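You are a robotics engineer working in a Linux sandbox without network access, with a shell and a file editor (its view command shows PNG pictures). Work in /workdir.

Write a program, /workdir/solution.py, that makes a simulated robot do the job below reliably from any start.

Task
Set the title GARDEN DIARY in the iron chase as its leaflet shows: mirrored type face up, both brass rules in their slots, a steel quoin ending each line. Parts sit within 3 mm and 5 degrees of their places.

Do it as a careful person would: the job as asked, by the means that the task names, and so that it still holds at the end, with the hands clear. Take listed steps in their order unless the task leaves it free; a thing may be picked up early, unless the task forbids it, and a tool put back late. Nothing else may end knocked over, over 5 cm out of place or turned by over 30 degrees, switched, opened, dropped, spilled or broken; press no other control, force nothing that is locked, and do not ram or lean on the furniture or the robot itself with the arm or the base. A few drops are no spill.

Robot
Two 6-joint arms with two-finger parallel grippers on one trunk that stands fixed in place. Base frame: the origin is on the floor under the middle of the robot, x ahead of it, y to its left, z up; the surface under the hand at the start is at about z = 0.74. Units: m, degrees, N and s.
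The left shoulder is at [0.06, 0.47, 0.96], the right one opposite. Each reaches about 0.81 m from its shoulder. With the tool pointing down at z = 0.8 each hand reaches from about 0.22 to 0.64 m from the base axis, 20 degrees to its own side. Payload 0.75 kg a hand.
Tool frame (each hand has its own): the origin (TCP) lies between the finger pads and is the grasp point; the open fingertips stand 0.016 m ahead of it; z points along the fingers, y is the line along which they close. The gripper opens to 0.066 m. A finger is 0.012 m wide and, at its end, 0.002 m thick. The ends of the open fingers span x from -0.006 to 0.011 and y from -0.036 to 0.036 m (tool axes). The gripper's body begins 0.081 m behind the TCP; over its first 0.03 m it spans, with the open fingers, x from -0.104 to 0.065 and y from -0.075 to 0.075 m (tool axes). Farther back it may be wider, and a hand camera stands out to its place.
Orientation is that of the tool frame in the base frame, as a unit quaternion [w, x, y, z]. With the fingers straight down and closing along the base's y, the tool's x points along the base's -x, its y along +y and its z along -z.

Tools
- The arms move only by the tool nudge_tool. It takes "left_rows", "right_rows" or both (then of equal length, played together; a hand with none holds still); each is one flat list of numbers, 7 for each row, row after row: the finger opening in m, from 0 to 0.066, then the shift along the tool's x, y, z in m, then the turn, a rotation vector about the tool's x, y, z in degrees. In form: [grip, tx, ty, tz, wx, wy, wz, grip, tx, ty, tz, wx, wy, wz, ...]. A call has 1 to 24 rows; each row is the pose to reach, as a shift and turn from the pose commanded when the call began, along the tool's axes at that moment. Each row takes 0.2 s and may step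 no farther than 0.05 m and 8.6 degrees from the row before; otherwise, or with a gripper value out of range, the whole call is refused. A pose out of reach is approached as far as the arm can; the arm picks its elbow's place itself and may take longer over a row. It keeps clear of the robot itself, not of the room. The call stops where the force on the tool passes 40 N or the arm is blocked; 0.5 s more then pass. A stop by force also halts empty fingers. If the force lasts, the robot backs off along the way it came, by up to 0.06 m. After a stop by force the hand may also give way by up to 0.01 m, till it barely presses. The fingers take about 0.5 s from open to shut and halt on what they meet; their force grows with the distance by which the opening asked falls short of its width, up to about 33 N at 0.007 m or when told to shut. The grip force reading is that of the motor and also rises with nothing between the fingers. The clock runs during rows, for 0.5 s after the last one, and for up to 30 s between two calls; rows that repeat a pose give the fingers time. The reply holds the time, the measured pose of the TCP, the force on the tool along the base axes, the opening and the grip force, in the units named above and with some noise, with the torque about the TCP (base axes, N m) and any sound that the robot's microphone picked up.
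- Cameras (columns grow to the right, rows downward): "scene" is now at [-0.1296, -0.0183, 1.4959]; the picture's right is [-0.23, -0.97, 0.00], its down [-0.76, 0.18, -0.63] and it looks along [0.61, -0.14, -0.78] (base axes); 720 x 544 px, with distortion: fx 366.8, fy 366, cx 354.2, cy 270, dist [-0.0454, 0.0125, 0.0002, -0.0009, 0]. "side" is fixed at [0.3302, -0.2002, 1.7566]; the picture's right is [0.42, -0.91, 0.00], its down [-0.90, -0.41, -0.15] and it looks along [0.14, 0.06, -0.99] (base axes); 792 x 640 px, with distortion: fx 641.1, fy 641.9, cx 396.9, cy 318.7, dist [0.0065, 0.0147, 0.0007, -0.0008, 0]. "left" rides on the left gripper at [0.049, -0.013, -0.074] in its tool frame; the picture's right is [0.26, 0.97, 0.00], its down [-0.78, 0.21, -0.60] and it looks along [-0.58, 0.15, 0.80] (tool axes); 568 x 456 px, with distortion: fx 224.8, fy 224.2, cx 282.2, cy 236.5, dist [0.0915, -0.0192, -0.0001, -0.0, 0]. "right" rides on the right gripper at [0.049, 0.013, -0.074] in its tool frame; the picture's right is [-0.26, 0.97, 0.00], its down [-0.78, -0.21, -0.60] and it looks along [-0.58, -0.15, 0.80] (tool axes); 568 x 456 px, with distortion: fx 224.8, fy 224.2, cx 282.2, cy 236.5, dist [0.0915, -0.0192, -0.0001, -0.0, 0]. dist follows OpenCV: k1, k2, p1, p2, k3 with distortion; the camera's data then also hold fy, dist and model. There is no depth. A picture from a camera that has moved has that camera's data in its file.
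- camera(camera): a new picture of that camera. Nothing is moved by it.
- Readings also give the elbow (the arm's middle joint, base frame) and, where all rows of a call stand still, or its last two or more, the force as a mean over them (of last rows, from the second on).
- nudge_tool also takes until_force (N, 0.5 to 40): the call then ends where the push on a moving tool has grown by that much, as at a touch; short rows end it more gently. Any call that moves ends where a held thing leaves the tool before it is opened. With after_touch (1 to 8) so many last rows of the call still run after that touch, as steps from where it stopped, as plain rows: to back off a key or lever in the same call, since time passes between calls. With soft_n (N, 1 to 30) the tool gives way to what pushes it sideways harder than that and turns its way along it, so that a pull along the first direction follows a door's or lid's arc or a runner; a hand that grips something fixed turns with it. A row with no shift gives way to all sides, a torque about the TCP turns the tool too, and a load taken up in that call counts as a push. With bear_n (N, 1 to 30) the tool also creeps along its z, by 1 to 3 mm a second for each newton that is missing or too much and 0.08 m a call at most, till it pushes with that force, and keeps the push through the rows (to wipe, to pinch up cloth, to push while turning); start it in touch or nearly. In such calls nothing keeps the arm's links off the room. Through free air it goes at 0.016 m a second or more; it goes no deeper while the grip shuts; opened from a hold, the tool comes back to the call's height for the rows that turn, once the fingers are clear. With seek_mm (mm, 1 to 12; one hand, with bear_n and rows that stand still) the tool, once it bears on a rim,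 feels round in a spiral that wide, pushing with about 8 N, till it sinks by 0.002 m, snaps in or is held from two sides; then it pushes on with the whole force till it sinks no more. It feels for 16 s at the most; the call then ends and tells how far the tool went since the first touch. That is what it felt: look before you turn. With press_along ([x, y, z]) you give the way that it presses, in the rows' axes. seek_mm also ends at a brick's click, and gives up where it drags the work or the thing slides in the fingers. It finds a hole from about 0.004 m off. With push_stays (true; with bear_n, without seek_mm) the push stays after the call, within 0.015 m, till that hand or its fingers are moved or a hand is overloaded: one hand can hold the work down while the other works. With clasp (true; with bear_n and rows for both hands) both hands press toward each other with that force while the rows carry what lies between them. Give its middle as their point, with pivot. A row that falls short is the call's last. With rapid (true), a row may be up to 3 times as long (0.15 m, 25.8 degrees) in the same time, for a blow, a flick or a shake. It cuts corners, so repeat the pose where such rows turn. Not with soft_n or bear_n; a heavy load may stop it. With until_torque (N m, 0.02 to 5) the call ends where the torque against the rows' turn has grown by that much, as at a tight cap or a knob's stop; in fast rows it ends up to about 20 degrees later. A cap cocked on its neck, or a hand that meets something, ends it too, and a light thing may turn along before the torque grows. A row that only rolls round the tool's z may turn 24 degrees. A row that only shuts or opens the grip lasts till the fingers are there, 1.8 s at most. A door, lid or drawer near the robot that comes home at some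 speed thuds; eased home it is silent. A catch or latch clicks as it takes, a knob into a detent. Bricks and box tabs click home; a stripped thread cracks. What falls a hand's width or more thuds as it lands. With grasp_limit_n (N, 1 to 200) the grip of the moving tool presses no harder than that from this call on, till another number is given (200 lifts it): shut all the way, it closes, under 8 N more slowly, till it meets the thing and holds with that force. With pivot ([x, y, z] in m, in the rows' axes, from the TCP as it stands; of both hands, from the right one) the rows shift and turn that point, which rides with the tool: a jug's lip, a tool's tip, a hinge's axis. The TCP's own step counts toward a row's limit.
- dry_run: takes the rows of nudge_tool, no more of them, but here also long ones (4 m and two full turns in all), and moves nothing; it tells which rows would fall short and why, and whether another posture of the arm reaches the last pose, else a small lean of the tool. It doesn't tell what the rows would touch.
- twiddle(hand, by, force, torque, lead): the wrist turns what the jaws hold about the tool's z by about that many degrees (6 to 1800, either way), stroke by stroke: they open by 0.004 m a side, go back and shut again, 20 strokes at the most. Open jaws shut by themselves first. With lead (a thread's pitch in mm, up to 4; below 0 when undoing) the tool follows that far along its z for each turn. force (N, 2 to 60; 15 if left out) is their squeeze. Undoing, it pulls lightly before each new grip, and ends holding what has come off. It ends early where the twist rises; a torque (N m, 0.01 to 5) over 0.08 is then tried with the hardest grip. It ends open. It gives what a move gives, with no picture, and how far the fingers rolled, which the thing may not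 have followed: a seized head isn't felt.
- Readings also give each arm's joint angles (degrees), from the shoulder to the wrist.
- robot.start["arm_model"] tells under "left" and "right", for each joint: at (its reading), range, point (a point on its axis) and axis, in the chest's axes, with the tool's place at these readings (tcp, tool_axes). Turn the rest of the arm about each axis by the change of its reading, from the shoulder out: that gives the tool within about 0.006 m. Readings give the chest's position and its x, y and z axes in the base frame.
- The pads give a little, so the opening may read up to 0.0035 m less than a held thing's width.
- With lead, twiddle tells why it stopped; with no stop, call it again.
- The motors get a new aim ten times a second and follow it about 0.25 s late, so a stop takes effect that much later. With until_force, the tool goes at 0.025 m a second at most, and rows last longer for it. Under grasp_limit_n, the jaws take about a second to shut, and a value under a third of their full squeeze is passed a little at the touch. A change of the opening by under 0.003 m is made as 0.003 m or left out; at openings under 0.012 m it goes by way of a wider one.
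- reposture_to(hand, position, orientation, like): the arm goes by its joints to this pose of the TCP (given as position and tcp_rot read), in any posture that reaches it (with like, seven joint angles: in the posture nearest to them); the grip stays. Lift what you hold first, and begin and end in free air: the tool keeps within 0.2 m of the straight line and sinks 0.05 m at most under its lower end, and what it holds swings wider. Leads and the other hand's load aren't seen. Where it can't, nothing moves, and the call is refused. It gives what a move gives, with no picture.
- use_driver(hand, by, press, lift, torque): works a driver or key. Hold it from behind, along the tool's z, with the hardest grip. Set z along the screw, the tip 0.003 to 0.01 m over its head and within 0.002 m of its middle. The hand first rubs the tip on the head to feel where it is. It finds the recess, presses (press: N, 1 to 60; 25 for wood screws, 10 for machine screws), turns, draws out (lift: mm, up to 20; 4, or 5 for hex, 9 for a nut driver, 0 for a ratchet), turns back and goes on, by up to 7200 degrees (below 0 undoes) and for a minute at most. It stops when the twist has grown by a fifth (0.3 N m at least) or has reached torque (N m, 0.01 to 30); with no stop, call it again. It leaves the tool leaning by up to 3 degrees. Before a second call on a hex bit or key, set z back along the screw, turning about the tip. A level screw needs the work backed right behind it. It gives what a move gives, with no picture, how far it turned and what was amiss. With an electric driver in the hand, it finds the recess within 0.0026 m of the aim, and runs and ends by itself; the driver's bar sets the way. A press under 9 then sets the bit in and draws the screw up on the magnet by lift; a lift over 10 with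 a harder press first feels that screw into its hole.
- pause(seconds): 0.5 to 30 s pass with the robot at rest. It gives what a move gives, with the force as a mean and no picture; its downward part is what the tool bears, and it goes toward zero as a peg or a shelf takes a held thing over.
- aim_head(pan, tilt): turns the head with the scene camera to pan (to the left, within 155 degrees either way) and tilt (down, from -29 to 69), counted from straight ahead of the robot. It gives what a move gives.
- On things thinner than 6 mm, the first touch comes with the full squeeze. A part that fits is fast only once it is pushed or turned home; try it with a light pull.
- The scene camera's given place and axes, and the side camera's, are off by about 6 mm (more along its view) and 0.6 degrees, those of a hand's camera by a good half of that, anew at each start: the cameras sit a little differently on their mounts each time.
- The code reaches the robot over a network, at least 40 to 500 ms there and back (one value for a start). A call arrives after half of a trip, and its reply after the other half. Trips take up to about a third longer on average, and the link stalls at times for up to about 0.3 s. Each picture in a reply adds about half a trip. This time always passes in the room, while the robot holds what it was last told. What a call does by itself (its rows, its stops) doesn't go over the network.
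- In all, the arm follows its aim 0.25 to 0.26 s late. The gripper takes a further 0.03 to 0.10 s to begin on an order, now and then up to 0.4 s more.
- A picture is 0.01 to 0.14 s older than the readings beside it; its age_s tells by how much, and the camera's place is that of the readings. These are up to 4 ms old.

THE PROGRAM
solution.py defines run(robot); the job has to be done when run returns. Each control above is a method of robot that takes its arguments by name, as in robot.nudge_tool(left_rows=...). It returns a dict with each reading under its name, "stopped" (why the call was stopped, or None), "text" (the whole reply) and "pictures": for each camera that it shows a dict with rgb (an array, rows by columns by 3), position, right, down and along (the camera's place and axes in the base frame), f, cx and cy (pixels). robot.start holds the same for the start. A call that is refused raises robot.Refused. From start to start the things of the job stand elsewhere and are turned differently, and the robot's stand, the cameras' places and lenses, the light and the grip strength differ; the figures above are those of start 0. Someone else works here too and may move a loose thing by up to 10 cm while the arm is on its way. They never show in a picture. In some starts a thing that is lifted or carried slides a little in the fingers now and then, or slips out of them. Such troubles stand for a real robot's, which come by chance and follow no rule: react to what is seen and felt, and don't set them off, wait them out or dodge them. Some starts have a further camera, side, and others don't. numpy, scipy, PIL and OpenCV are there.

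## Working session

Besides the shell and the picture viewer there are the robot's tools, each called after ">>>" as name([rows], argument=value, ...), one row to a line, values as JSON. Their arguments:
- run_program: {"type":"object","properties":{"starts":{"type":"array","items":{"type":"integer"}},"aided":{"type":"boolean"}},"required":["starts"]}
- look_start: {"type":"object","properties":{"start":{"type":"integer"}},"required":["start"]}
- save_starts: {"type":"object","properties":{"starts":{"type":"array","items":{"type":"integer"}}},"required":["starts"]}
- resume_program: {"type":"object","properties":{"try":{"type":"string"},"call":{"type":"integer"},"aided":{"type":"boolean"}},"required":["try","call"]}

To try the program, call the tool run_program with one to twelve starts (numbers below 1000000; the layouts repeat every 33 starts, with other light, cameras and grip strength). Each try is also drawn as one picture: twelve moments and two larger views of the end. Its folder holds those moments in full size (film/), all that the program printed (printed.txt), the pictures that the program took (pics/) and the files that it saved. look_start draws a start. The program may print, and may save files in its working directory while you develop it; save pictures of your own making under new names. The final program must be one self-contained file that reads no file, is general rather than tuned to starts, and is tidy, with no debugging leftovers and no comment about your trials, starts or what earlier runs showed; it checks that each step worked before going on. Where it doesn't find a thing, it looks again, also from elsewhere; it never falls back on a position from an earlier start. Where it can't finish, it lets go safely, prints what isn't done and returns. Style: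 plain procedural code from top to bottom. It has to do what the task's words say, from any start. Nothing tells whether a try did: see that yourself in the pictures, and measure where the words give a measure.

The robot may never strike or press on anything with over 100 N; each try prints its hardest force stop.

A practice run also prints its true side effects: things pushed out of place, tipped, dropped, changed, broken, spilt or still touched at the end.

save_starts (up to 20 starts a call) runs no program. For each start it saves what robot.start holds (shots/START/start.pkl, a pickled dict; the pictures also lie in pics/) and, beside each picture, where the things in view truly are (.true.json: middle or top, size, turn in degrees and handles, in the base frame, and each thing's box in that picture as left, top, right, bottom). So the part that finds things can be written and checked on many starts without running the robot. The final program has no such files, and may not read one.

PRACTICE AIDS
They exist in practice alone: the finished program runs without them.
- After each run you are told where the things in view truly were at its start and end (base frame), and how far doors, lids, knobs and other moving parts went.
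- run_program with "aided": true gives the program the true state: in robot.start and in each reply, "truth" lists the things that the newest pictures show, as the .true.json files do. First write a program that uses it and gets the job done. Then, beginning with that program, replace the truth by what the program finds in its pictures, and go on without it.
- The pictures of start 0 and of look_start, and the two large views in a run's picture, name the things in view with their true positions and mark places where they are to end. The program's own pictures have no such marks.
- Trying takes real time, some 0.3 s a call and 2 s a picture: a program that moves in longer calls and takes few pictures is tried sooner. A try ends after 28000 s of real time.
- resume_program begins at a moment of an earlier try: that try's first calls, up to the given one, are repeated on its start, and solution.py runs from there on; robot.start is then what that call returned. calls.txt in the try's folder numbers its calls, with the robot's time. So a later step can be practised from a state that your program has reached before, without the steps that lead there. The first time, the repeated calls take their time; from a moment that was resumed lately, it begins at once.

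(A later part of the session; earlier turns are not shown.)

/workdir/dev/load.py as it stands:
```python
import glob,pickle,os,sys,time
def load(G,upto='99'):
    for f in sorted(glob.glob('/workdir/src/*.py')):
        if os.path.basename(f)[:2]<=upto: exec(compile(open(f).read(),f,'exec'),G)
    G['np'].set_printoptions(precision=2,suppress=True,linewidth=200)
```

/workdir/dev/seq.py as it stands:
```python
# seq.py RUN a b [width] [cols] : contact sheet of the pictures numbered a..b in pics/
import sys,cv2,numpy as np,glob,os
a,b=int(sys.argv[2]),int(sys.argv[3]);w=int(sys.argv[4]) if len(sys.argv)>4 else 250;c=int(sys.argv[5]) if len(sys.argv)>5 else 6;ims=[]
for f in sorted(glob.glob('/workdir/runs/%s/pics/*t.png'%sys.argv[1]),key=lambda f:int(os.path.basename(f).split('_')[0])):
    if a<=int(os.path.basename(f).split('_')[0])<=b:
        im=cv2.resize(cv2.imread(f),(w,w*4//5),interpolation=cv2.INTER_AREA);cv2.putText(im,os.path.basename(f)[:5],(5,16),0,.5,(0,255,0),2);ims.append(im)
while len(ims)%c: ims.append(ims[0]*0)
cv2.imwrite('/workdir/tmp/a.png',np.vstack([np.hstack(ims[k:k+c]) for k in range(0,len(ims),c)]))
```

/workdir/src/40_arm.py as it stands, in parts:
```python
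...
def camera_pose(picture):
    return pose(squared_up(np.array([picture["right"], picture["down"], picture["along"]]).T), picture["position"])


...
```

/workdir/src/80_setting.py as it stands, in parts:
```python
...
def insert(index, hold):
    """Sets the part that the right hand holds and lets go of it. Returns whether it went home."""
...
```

View /workdir/tmp/a1.png

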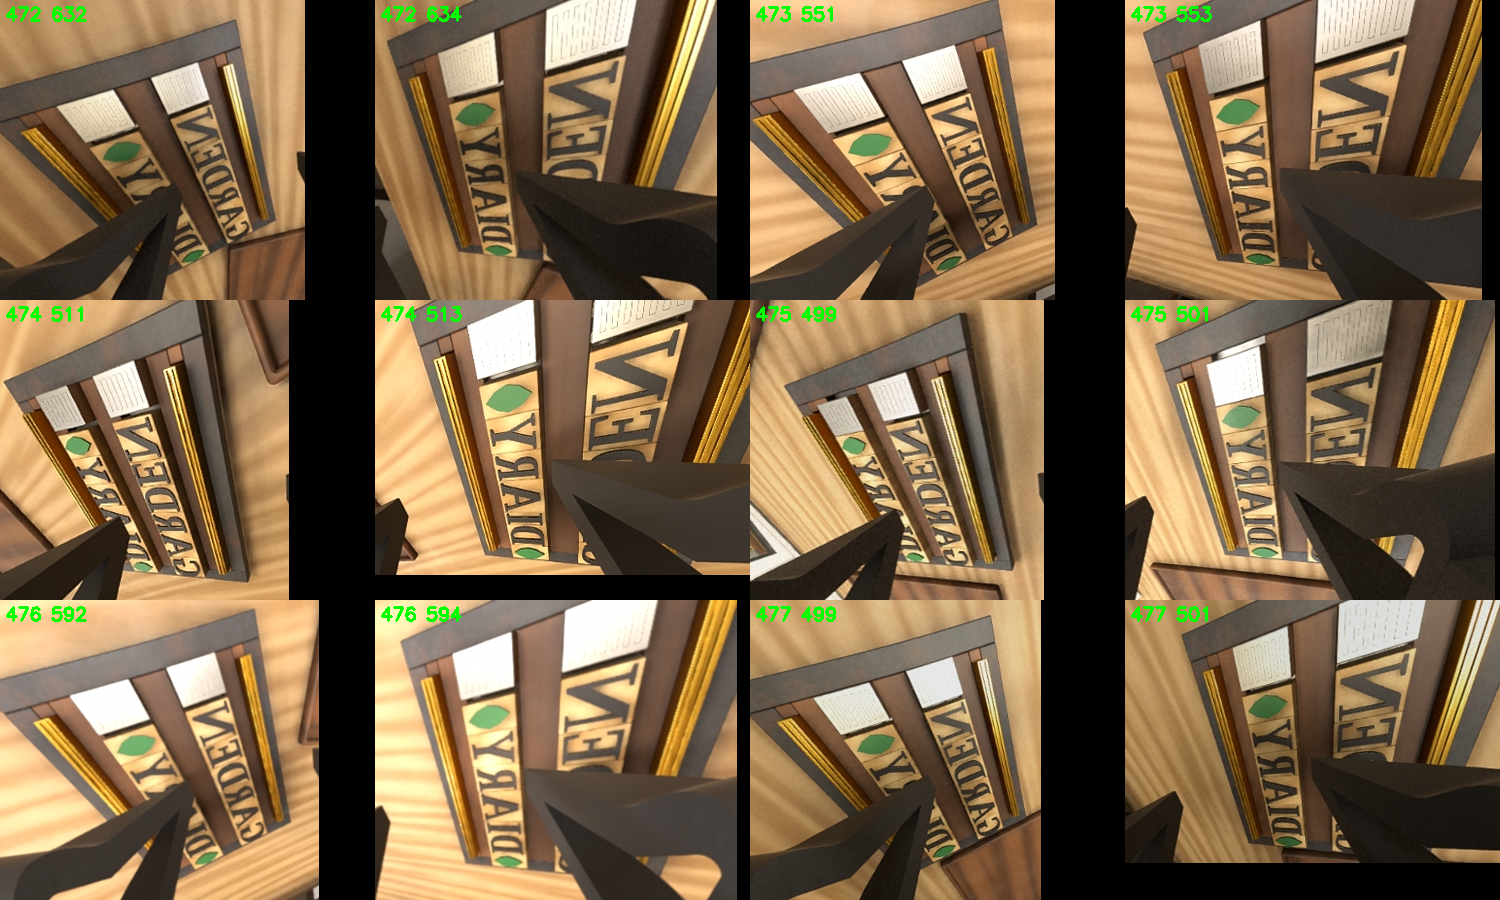

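View /workdir/tmp/a2.png

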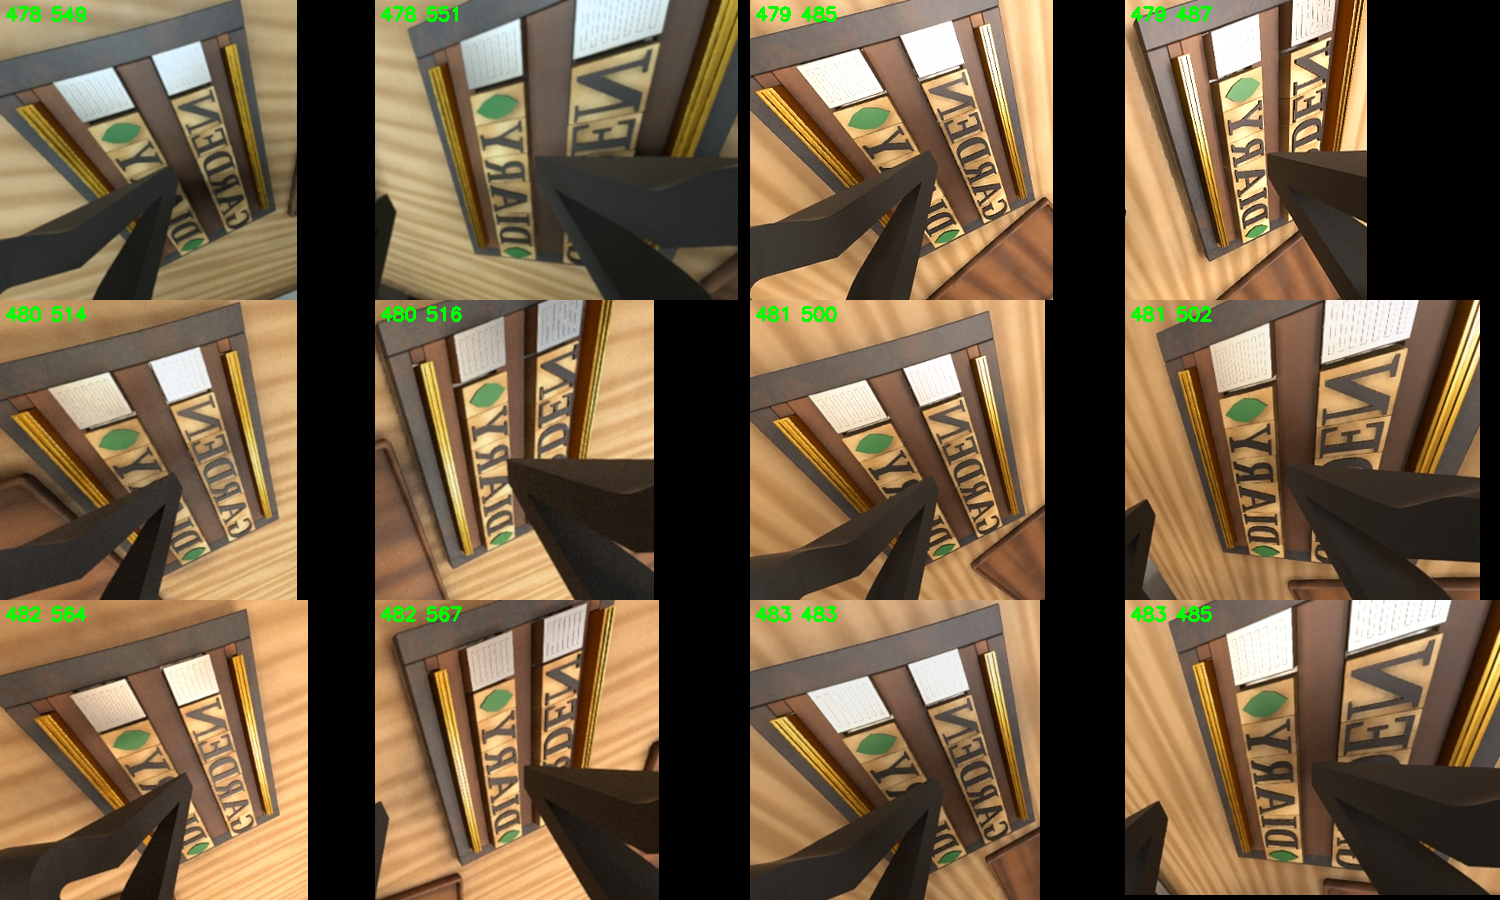

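```bash
cd /workdir && export OPENBLAS_NUM_THREADS=1; grep -n -i -E "stop|force|block|refus" runs/077_start472/calls.txt | cut -c1-220 | head -30; echo; sed -n '420,500p' runs/077_start472/calls.txt | cut -c1-140; python dev/seq.py 077_start472 425 520 300 5
```

```text
420 896.2 s camera
421 897.4 s nudge_tool
422 899.8 s nudge_tool
423 902.3 s nudge_tool
424 904.5 s nudge_tool
425 909.2 s nudge_tool
426 913.8 s nudge_tool
427 918.4 s nudge_tool
428 922.6 s nudge_tool
429 924.9 s nudge_tool
430 925.0 s camera
431 926.2 s nudge_tool
432 928.7 s nudge_tool
433 931.1 s nudge_tool
434 933.2 s nudge_tool
435 937.9 s nudge_tool
436 942.5 s nudge_tool
437 947.1 s nudge_tool
438 951.1 s nudge_tool
439 953.4 s nudge_tool
440 953.5 s camera
441 954.7 s nudge_tool
442 957.1 s nudge_tool
443 959.6 s nudge_tool
444 964.4 s nudge_tool
445 969.0 s nudge_tool
446 973.6 s nudge_tool
447 977.6 s nudge_tool
448 979.9 s nudge_tool
449 980.0 s camera
450 981.2 s nudge_tool
451 983.6 s nudge_tool
452 986.3 s nudge_tool
453 991.0 s nudge_tool
454 995.7 s nudge_tool
455 1000.3 s nudge_tool
456 1004.4 s nudge_tool
457 1008.6 s nudge_tool
458 1010.3 s nudge_tool
459 1011.6 s nudge_tool
460 1013.0 s nudge_tool
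461 1017.6 s nudge_tool
462 1019.1 s nudge_tool
463 1019.2 s camera
464 1024.5 s nudge_tool
465 1026.1 s nudge_tool
466 1026.2 s camera
467 1027.7 s nudge_tool
468 1029.7 s nudge_tool
469 1031.8 s nudge_tool
470 1032.8 s nudge_tool
471 1036.3 s nudge_tool
472 1036.4 s camera
473 1037.6 s nudge_tool
474 1040.0 s nudge_tool
475 1042.5 s nudge_tool
476 1044.5 s nudge_tool
477 1049.3 s nudge_tool
478 1053.9 s nudge_tool
479 1058.5 s nudge_tool
480 1062.9 s nudge_tool
481 1064.2 s nudge_tool
482 1065.6 s nudge_tool
483 1068.1 s nudge_tool
484 1068.2 s camera
485 1071.7 s nudge_tool
486 1071.8 s camera
487 1073.0 s nudge_tool
488 1075.0 s nudge_tool
489 1076.5 s nudge_tool
490 1077.8 s nudge_tool
491 1077.9 s camera
492 1081.0 s nudge_tool
493 1081.0 s camera
494 1083.4 s nudge_tool
495 1088.0 s nudge_tool
496 1090.4 s nudge_tool
497 1091.8 s nudge_tool
498 1093.6 s nudge_tool
499 1093.7 s camera
500 1098.1 s nudge_tool
```

View /workdir/tmp/a.png

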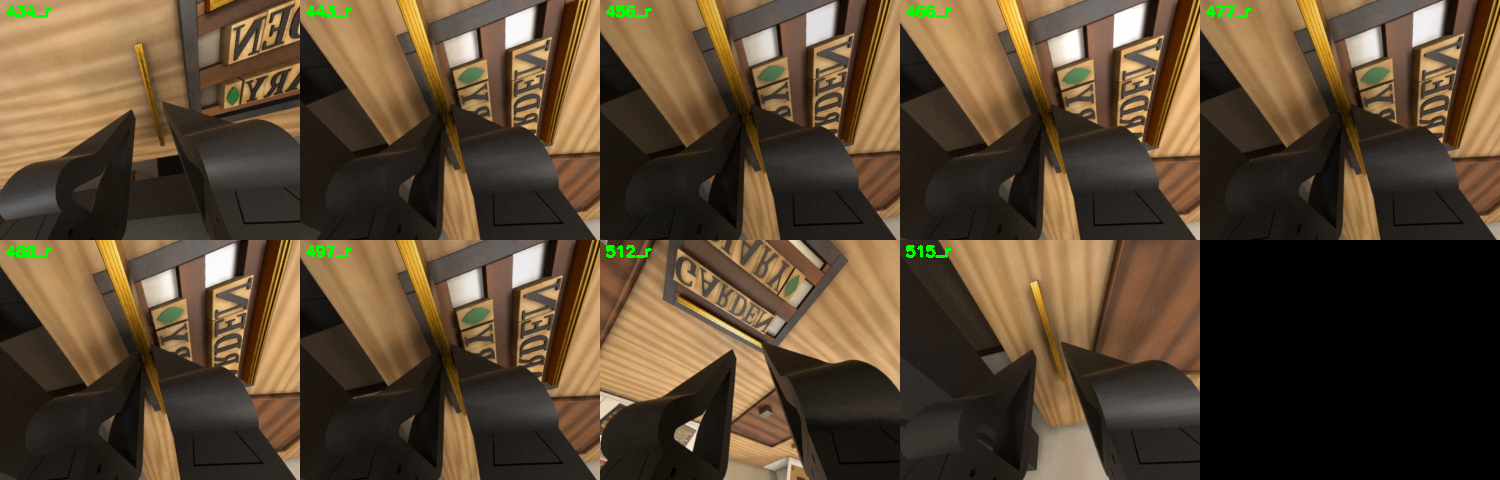

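```bash
cd /workdir && export OPENBLAS_NUM_THREADS=1; python dev/seq.py 077_start472 516 640 250 6; cp tmp/a.png tmp/b1.png; python dev/seq.py 077_start472 290 325 250 6; cp tmp/a.png tmp/b2.png; python - <<'EOF'
import cv2,numpy as np
cv2.imwrite('/workdir/tmp/a.png',np.vstack([cv2.imread('/workdir/tmp/b2.png'),cv2.imread('/workdir/tmp/b1.png')]))
EOF
```

```text
(no output)
```

View /workdir/tmp/a.png

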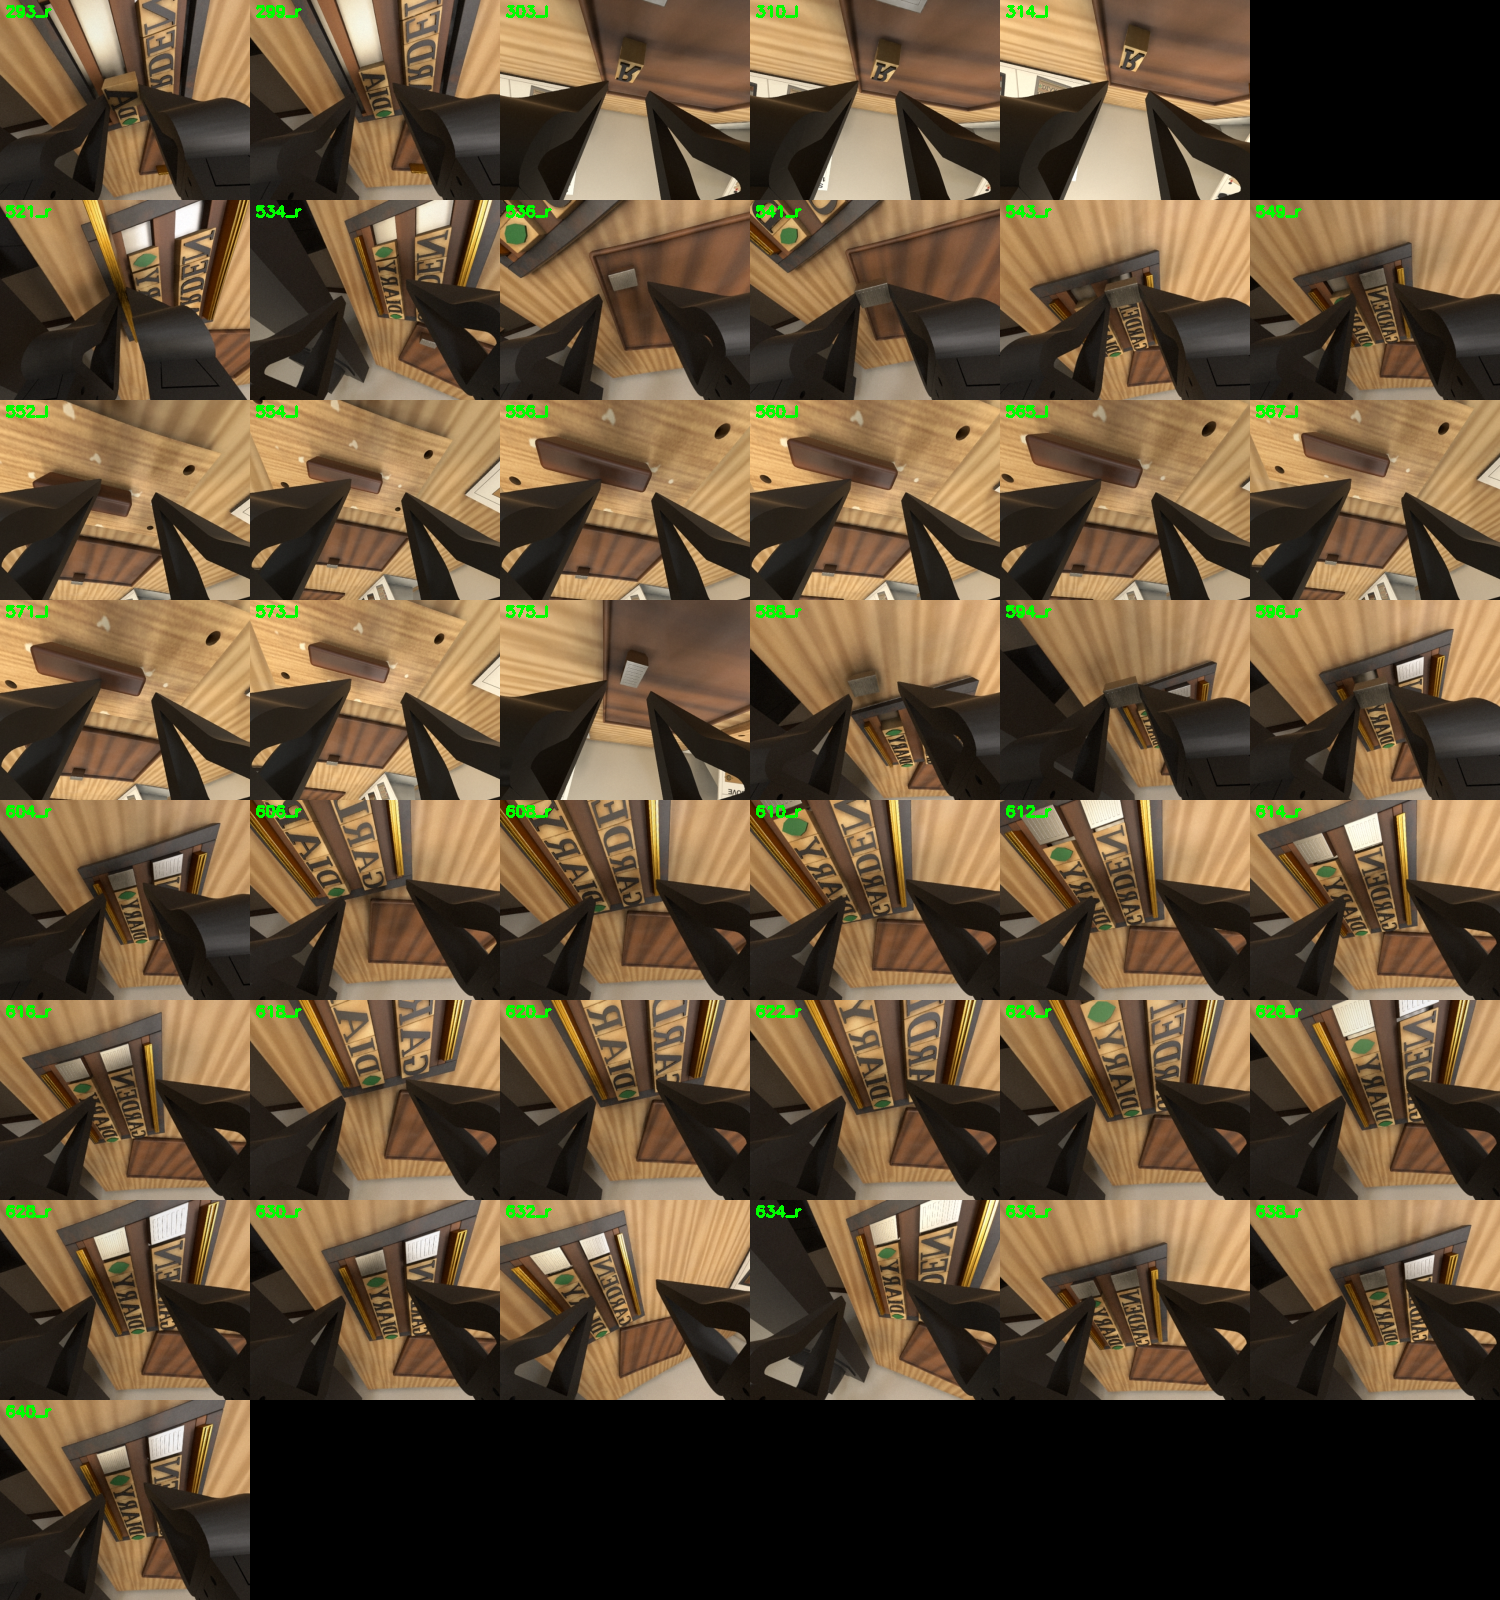

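```bash
cd /workdir && export OPENBLAS_NUM_THREADS=1; sed -n '520,560p' runs/077_start472/calls.txt | cut -c1-100; ls runs/077_start472/pics | tr '\n' ' ' | sed 's/[0-9]*_[a-z]*.json //g' | cut -c1-3000; echo; python - <<'EOF'
import sys;sys.path.insert(0,'/workdir/dev')
from load import *;load(globals(),'99');import json
for n in (552,554,556,560,565,567,571,573,575):
    j=json.load(open('/workdir/runs/077_start472/pics/%d_left.json'%n));T=camera_pose(j);print(n,T[:3,3].round(4),T[:3,2].round(2))
EOF
wc -l src/*
```

```text
520 1125.5 s camera
521 1127.6 s nudge_tool
522 1127.8 s camera
523 1133.1 s nudge_tool
524 1133.2 s camera
525 1134.4 s nudge_tool
526 1136.4 s nudge_tool
527 1138.5 s nudge_tool
528 1140.5 s nudge_tool
529 1142.7 s nudge_tool
530 1143.7 s nudge_tool
531 1148.0 s nudge_tool
532 1149.7 s nudge_tool
533 1150.5 s nudge_tool
534 1152.0 s nudge_tool
535 1155.4 s nudge_tool
536 1159.7 s nudge_tool
537 1159.8 s camera
538 1161.0 s nudge_tool
539 1163.0 s nudge_tool
540 1165.0 s nudge_tool
541 1166.1 s nudge_tool
542 1167.5 s nudge_tool
543 1167.6 s camera
544 1169.7 s nudge_tool
545 1169.8 s camera
546 1172.2 s nudge_tool
547 1174.3 s nudge_tool
548 1179.0 s nudge_tool
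549 1181.5 s nudge_tool
550 1182.8 s nudge_tool
551 1184.2 s nudge_tool
552 1184.4 s camera
553 1187.5 s nudge_tool
554 1187.6 s camera
555 1189.8 s nudge_tool
556 1189.9 s camera
557 1192.1 s nudge_tool
558 1192.2 s camera
559 1194.5 s nudge_tool
560 1194.6 s camera
000_left.png 000_right.png 000_scene.png 000_side.png 005_scene.png 009_left.png 011_left.png 014_left.png 016_left.png 019_left.png 021_left.png 024_left.png 028_right.png 031_right.png 033_right.png 036_right.png 038_right.png 041_right.png 043_right.png 046_right.png 048_right.png 051_right.png 068_right.png 072_left.png 087_right.png 096_right.png 106_right.png 109_right.png 118_right.png 126_right.png 128_right.png 133_right.png 144_right.png 146_right.png 151_right.png 160_right.png 164_left.png 175_right.png 184_right.png 194_right.png 196_right.png 202_right.png 210_right.png 212_right.png 218_right.png 224_right.png 227_left.png 242_right.png 249_right.png 255_right.png 258_right.png 264_right.png 270_right.png 274_left.png 288_right.png 293_right.png 299_right.png 303_left.png 310_left.png 314_left.png 330_right.png 339_right.png 348_right.png 351_left.png 363_right.png 368_right.png 376_right.png 378_right.png 386_right.png 396_right.png 398_right.png 403_right.png 415_right.png 418_left.png 434_right.png 443_right.png 456_right.png 466_right.png 477_right.png 488_right.png 497_right.png 512_right.png 515_right.png 521_right.png 534_right.png 536_right.png 541_right.png 543_right.png 549_right.png 552_left.png 554_left.png 556_left.png 560_left.png 565_left.png 567_left.png 571_left.png 573_left.png 575_left.png 588_right.png 594_right.png 596_right.png 604_right.png 606_right.png 608_right.png 610_right.png 612_right.png 614_right.png 616_right.png 618_right.png 620_right.png 622_right.png 624_right.png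 626_right.png 628_right.png 630_right.png 632_right.png 634_right.png 636_right.png 638_right.png 640_right.png 650_right.png 657_right.png 663_right.png 665_right.png 667_right.png 

552 [0.62 0.48 0.87] [ 0.09 -0.52 -0.85]
554 [0.62 0.47 0.91] [ 0.1  -0.52 -0.85]
556 [0.61 0.44 0.88] [ 0.09 -0.52 -0.85]
560 [0.62 0.44 0.88] [ 0.11 -0.52 -0.85]
565 [0.62 0.44 0.88] [ 0.11 -0.52 -0.85]
567 [0.62 0.44 0.91] [ 0.1  -0.52 -0.85]
571 [0.62 0.45 0.88] [ 0.1  -0.52 -0.85]
573 [0.62 0.45 0.91] [ 0.1  -0.52 -0.85]
575 [0.49 0.08 0.86] [ 0.86  0.06 -0.51]
   84 src/00_head.py
   90 src/10_geometry.py
  195 src/20_models.py
   88 src/30_find.py
  293 src/40_arm.py
  237 src/50_survey.py
  175 src/60_handling.py
  114 src/65_righting.py
  125 src/70_chase.py
  169 src/80_setting.py
  106 src/85_strays.py
  157 src/90_run.py
 1833 total
```

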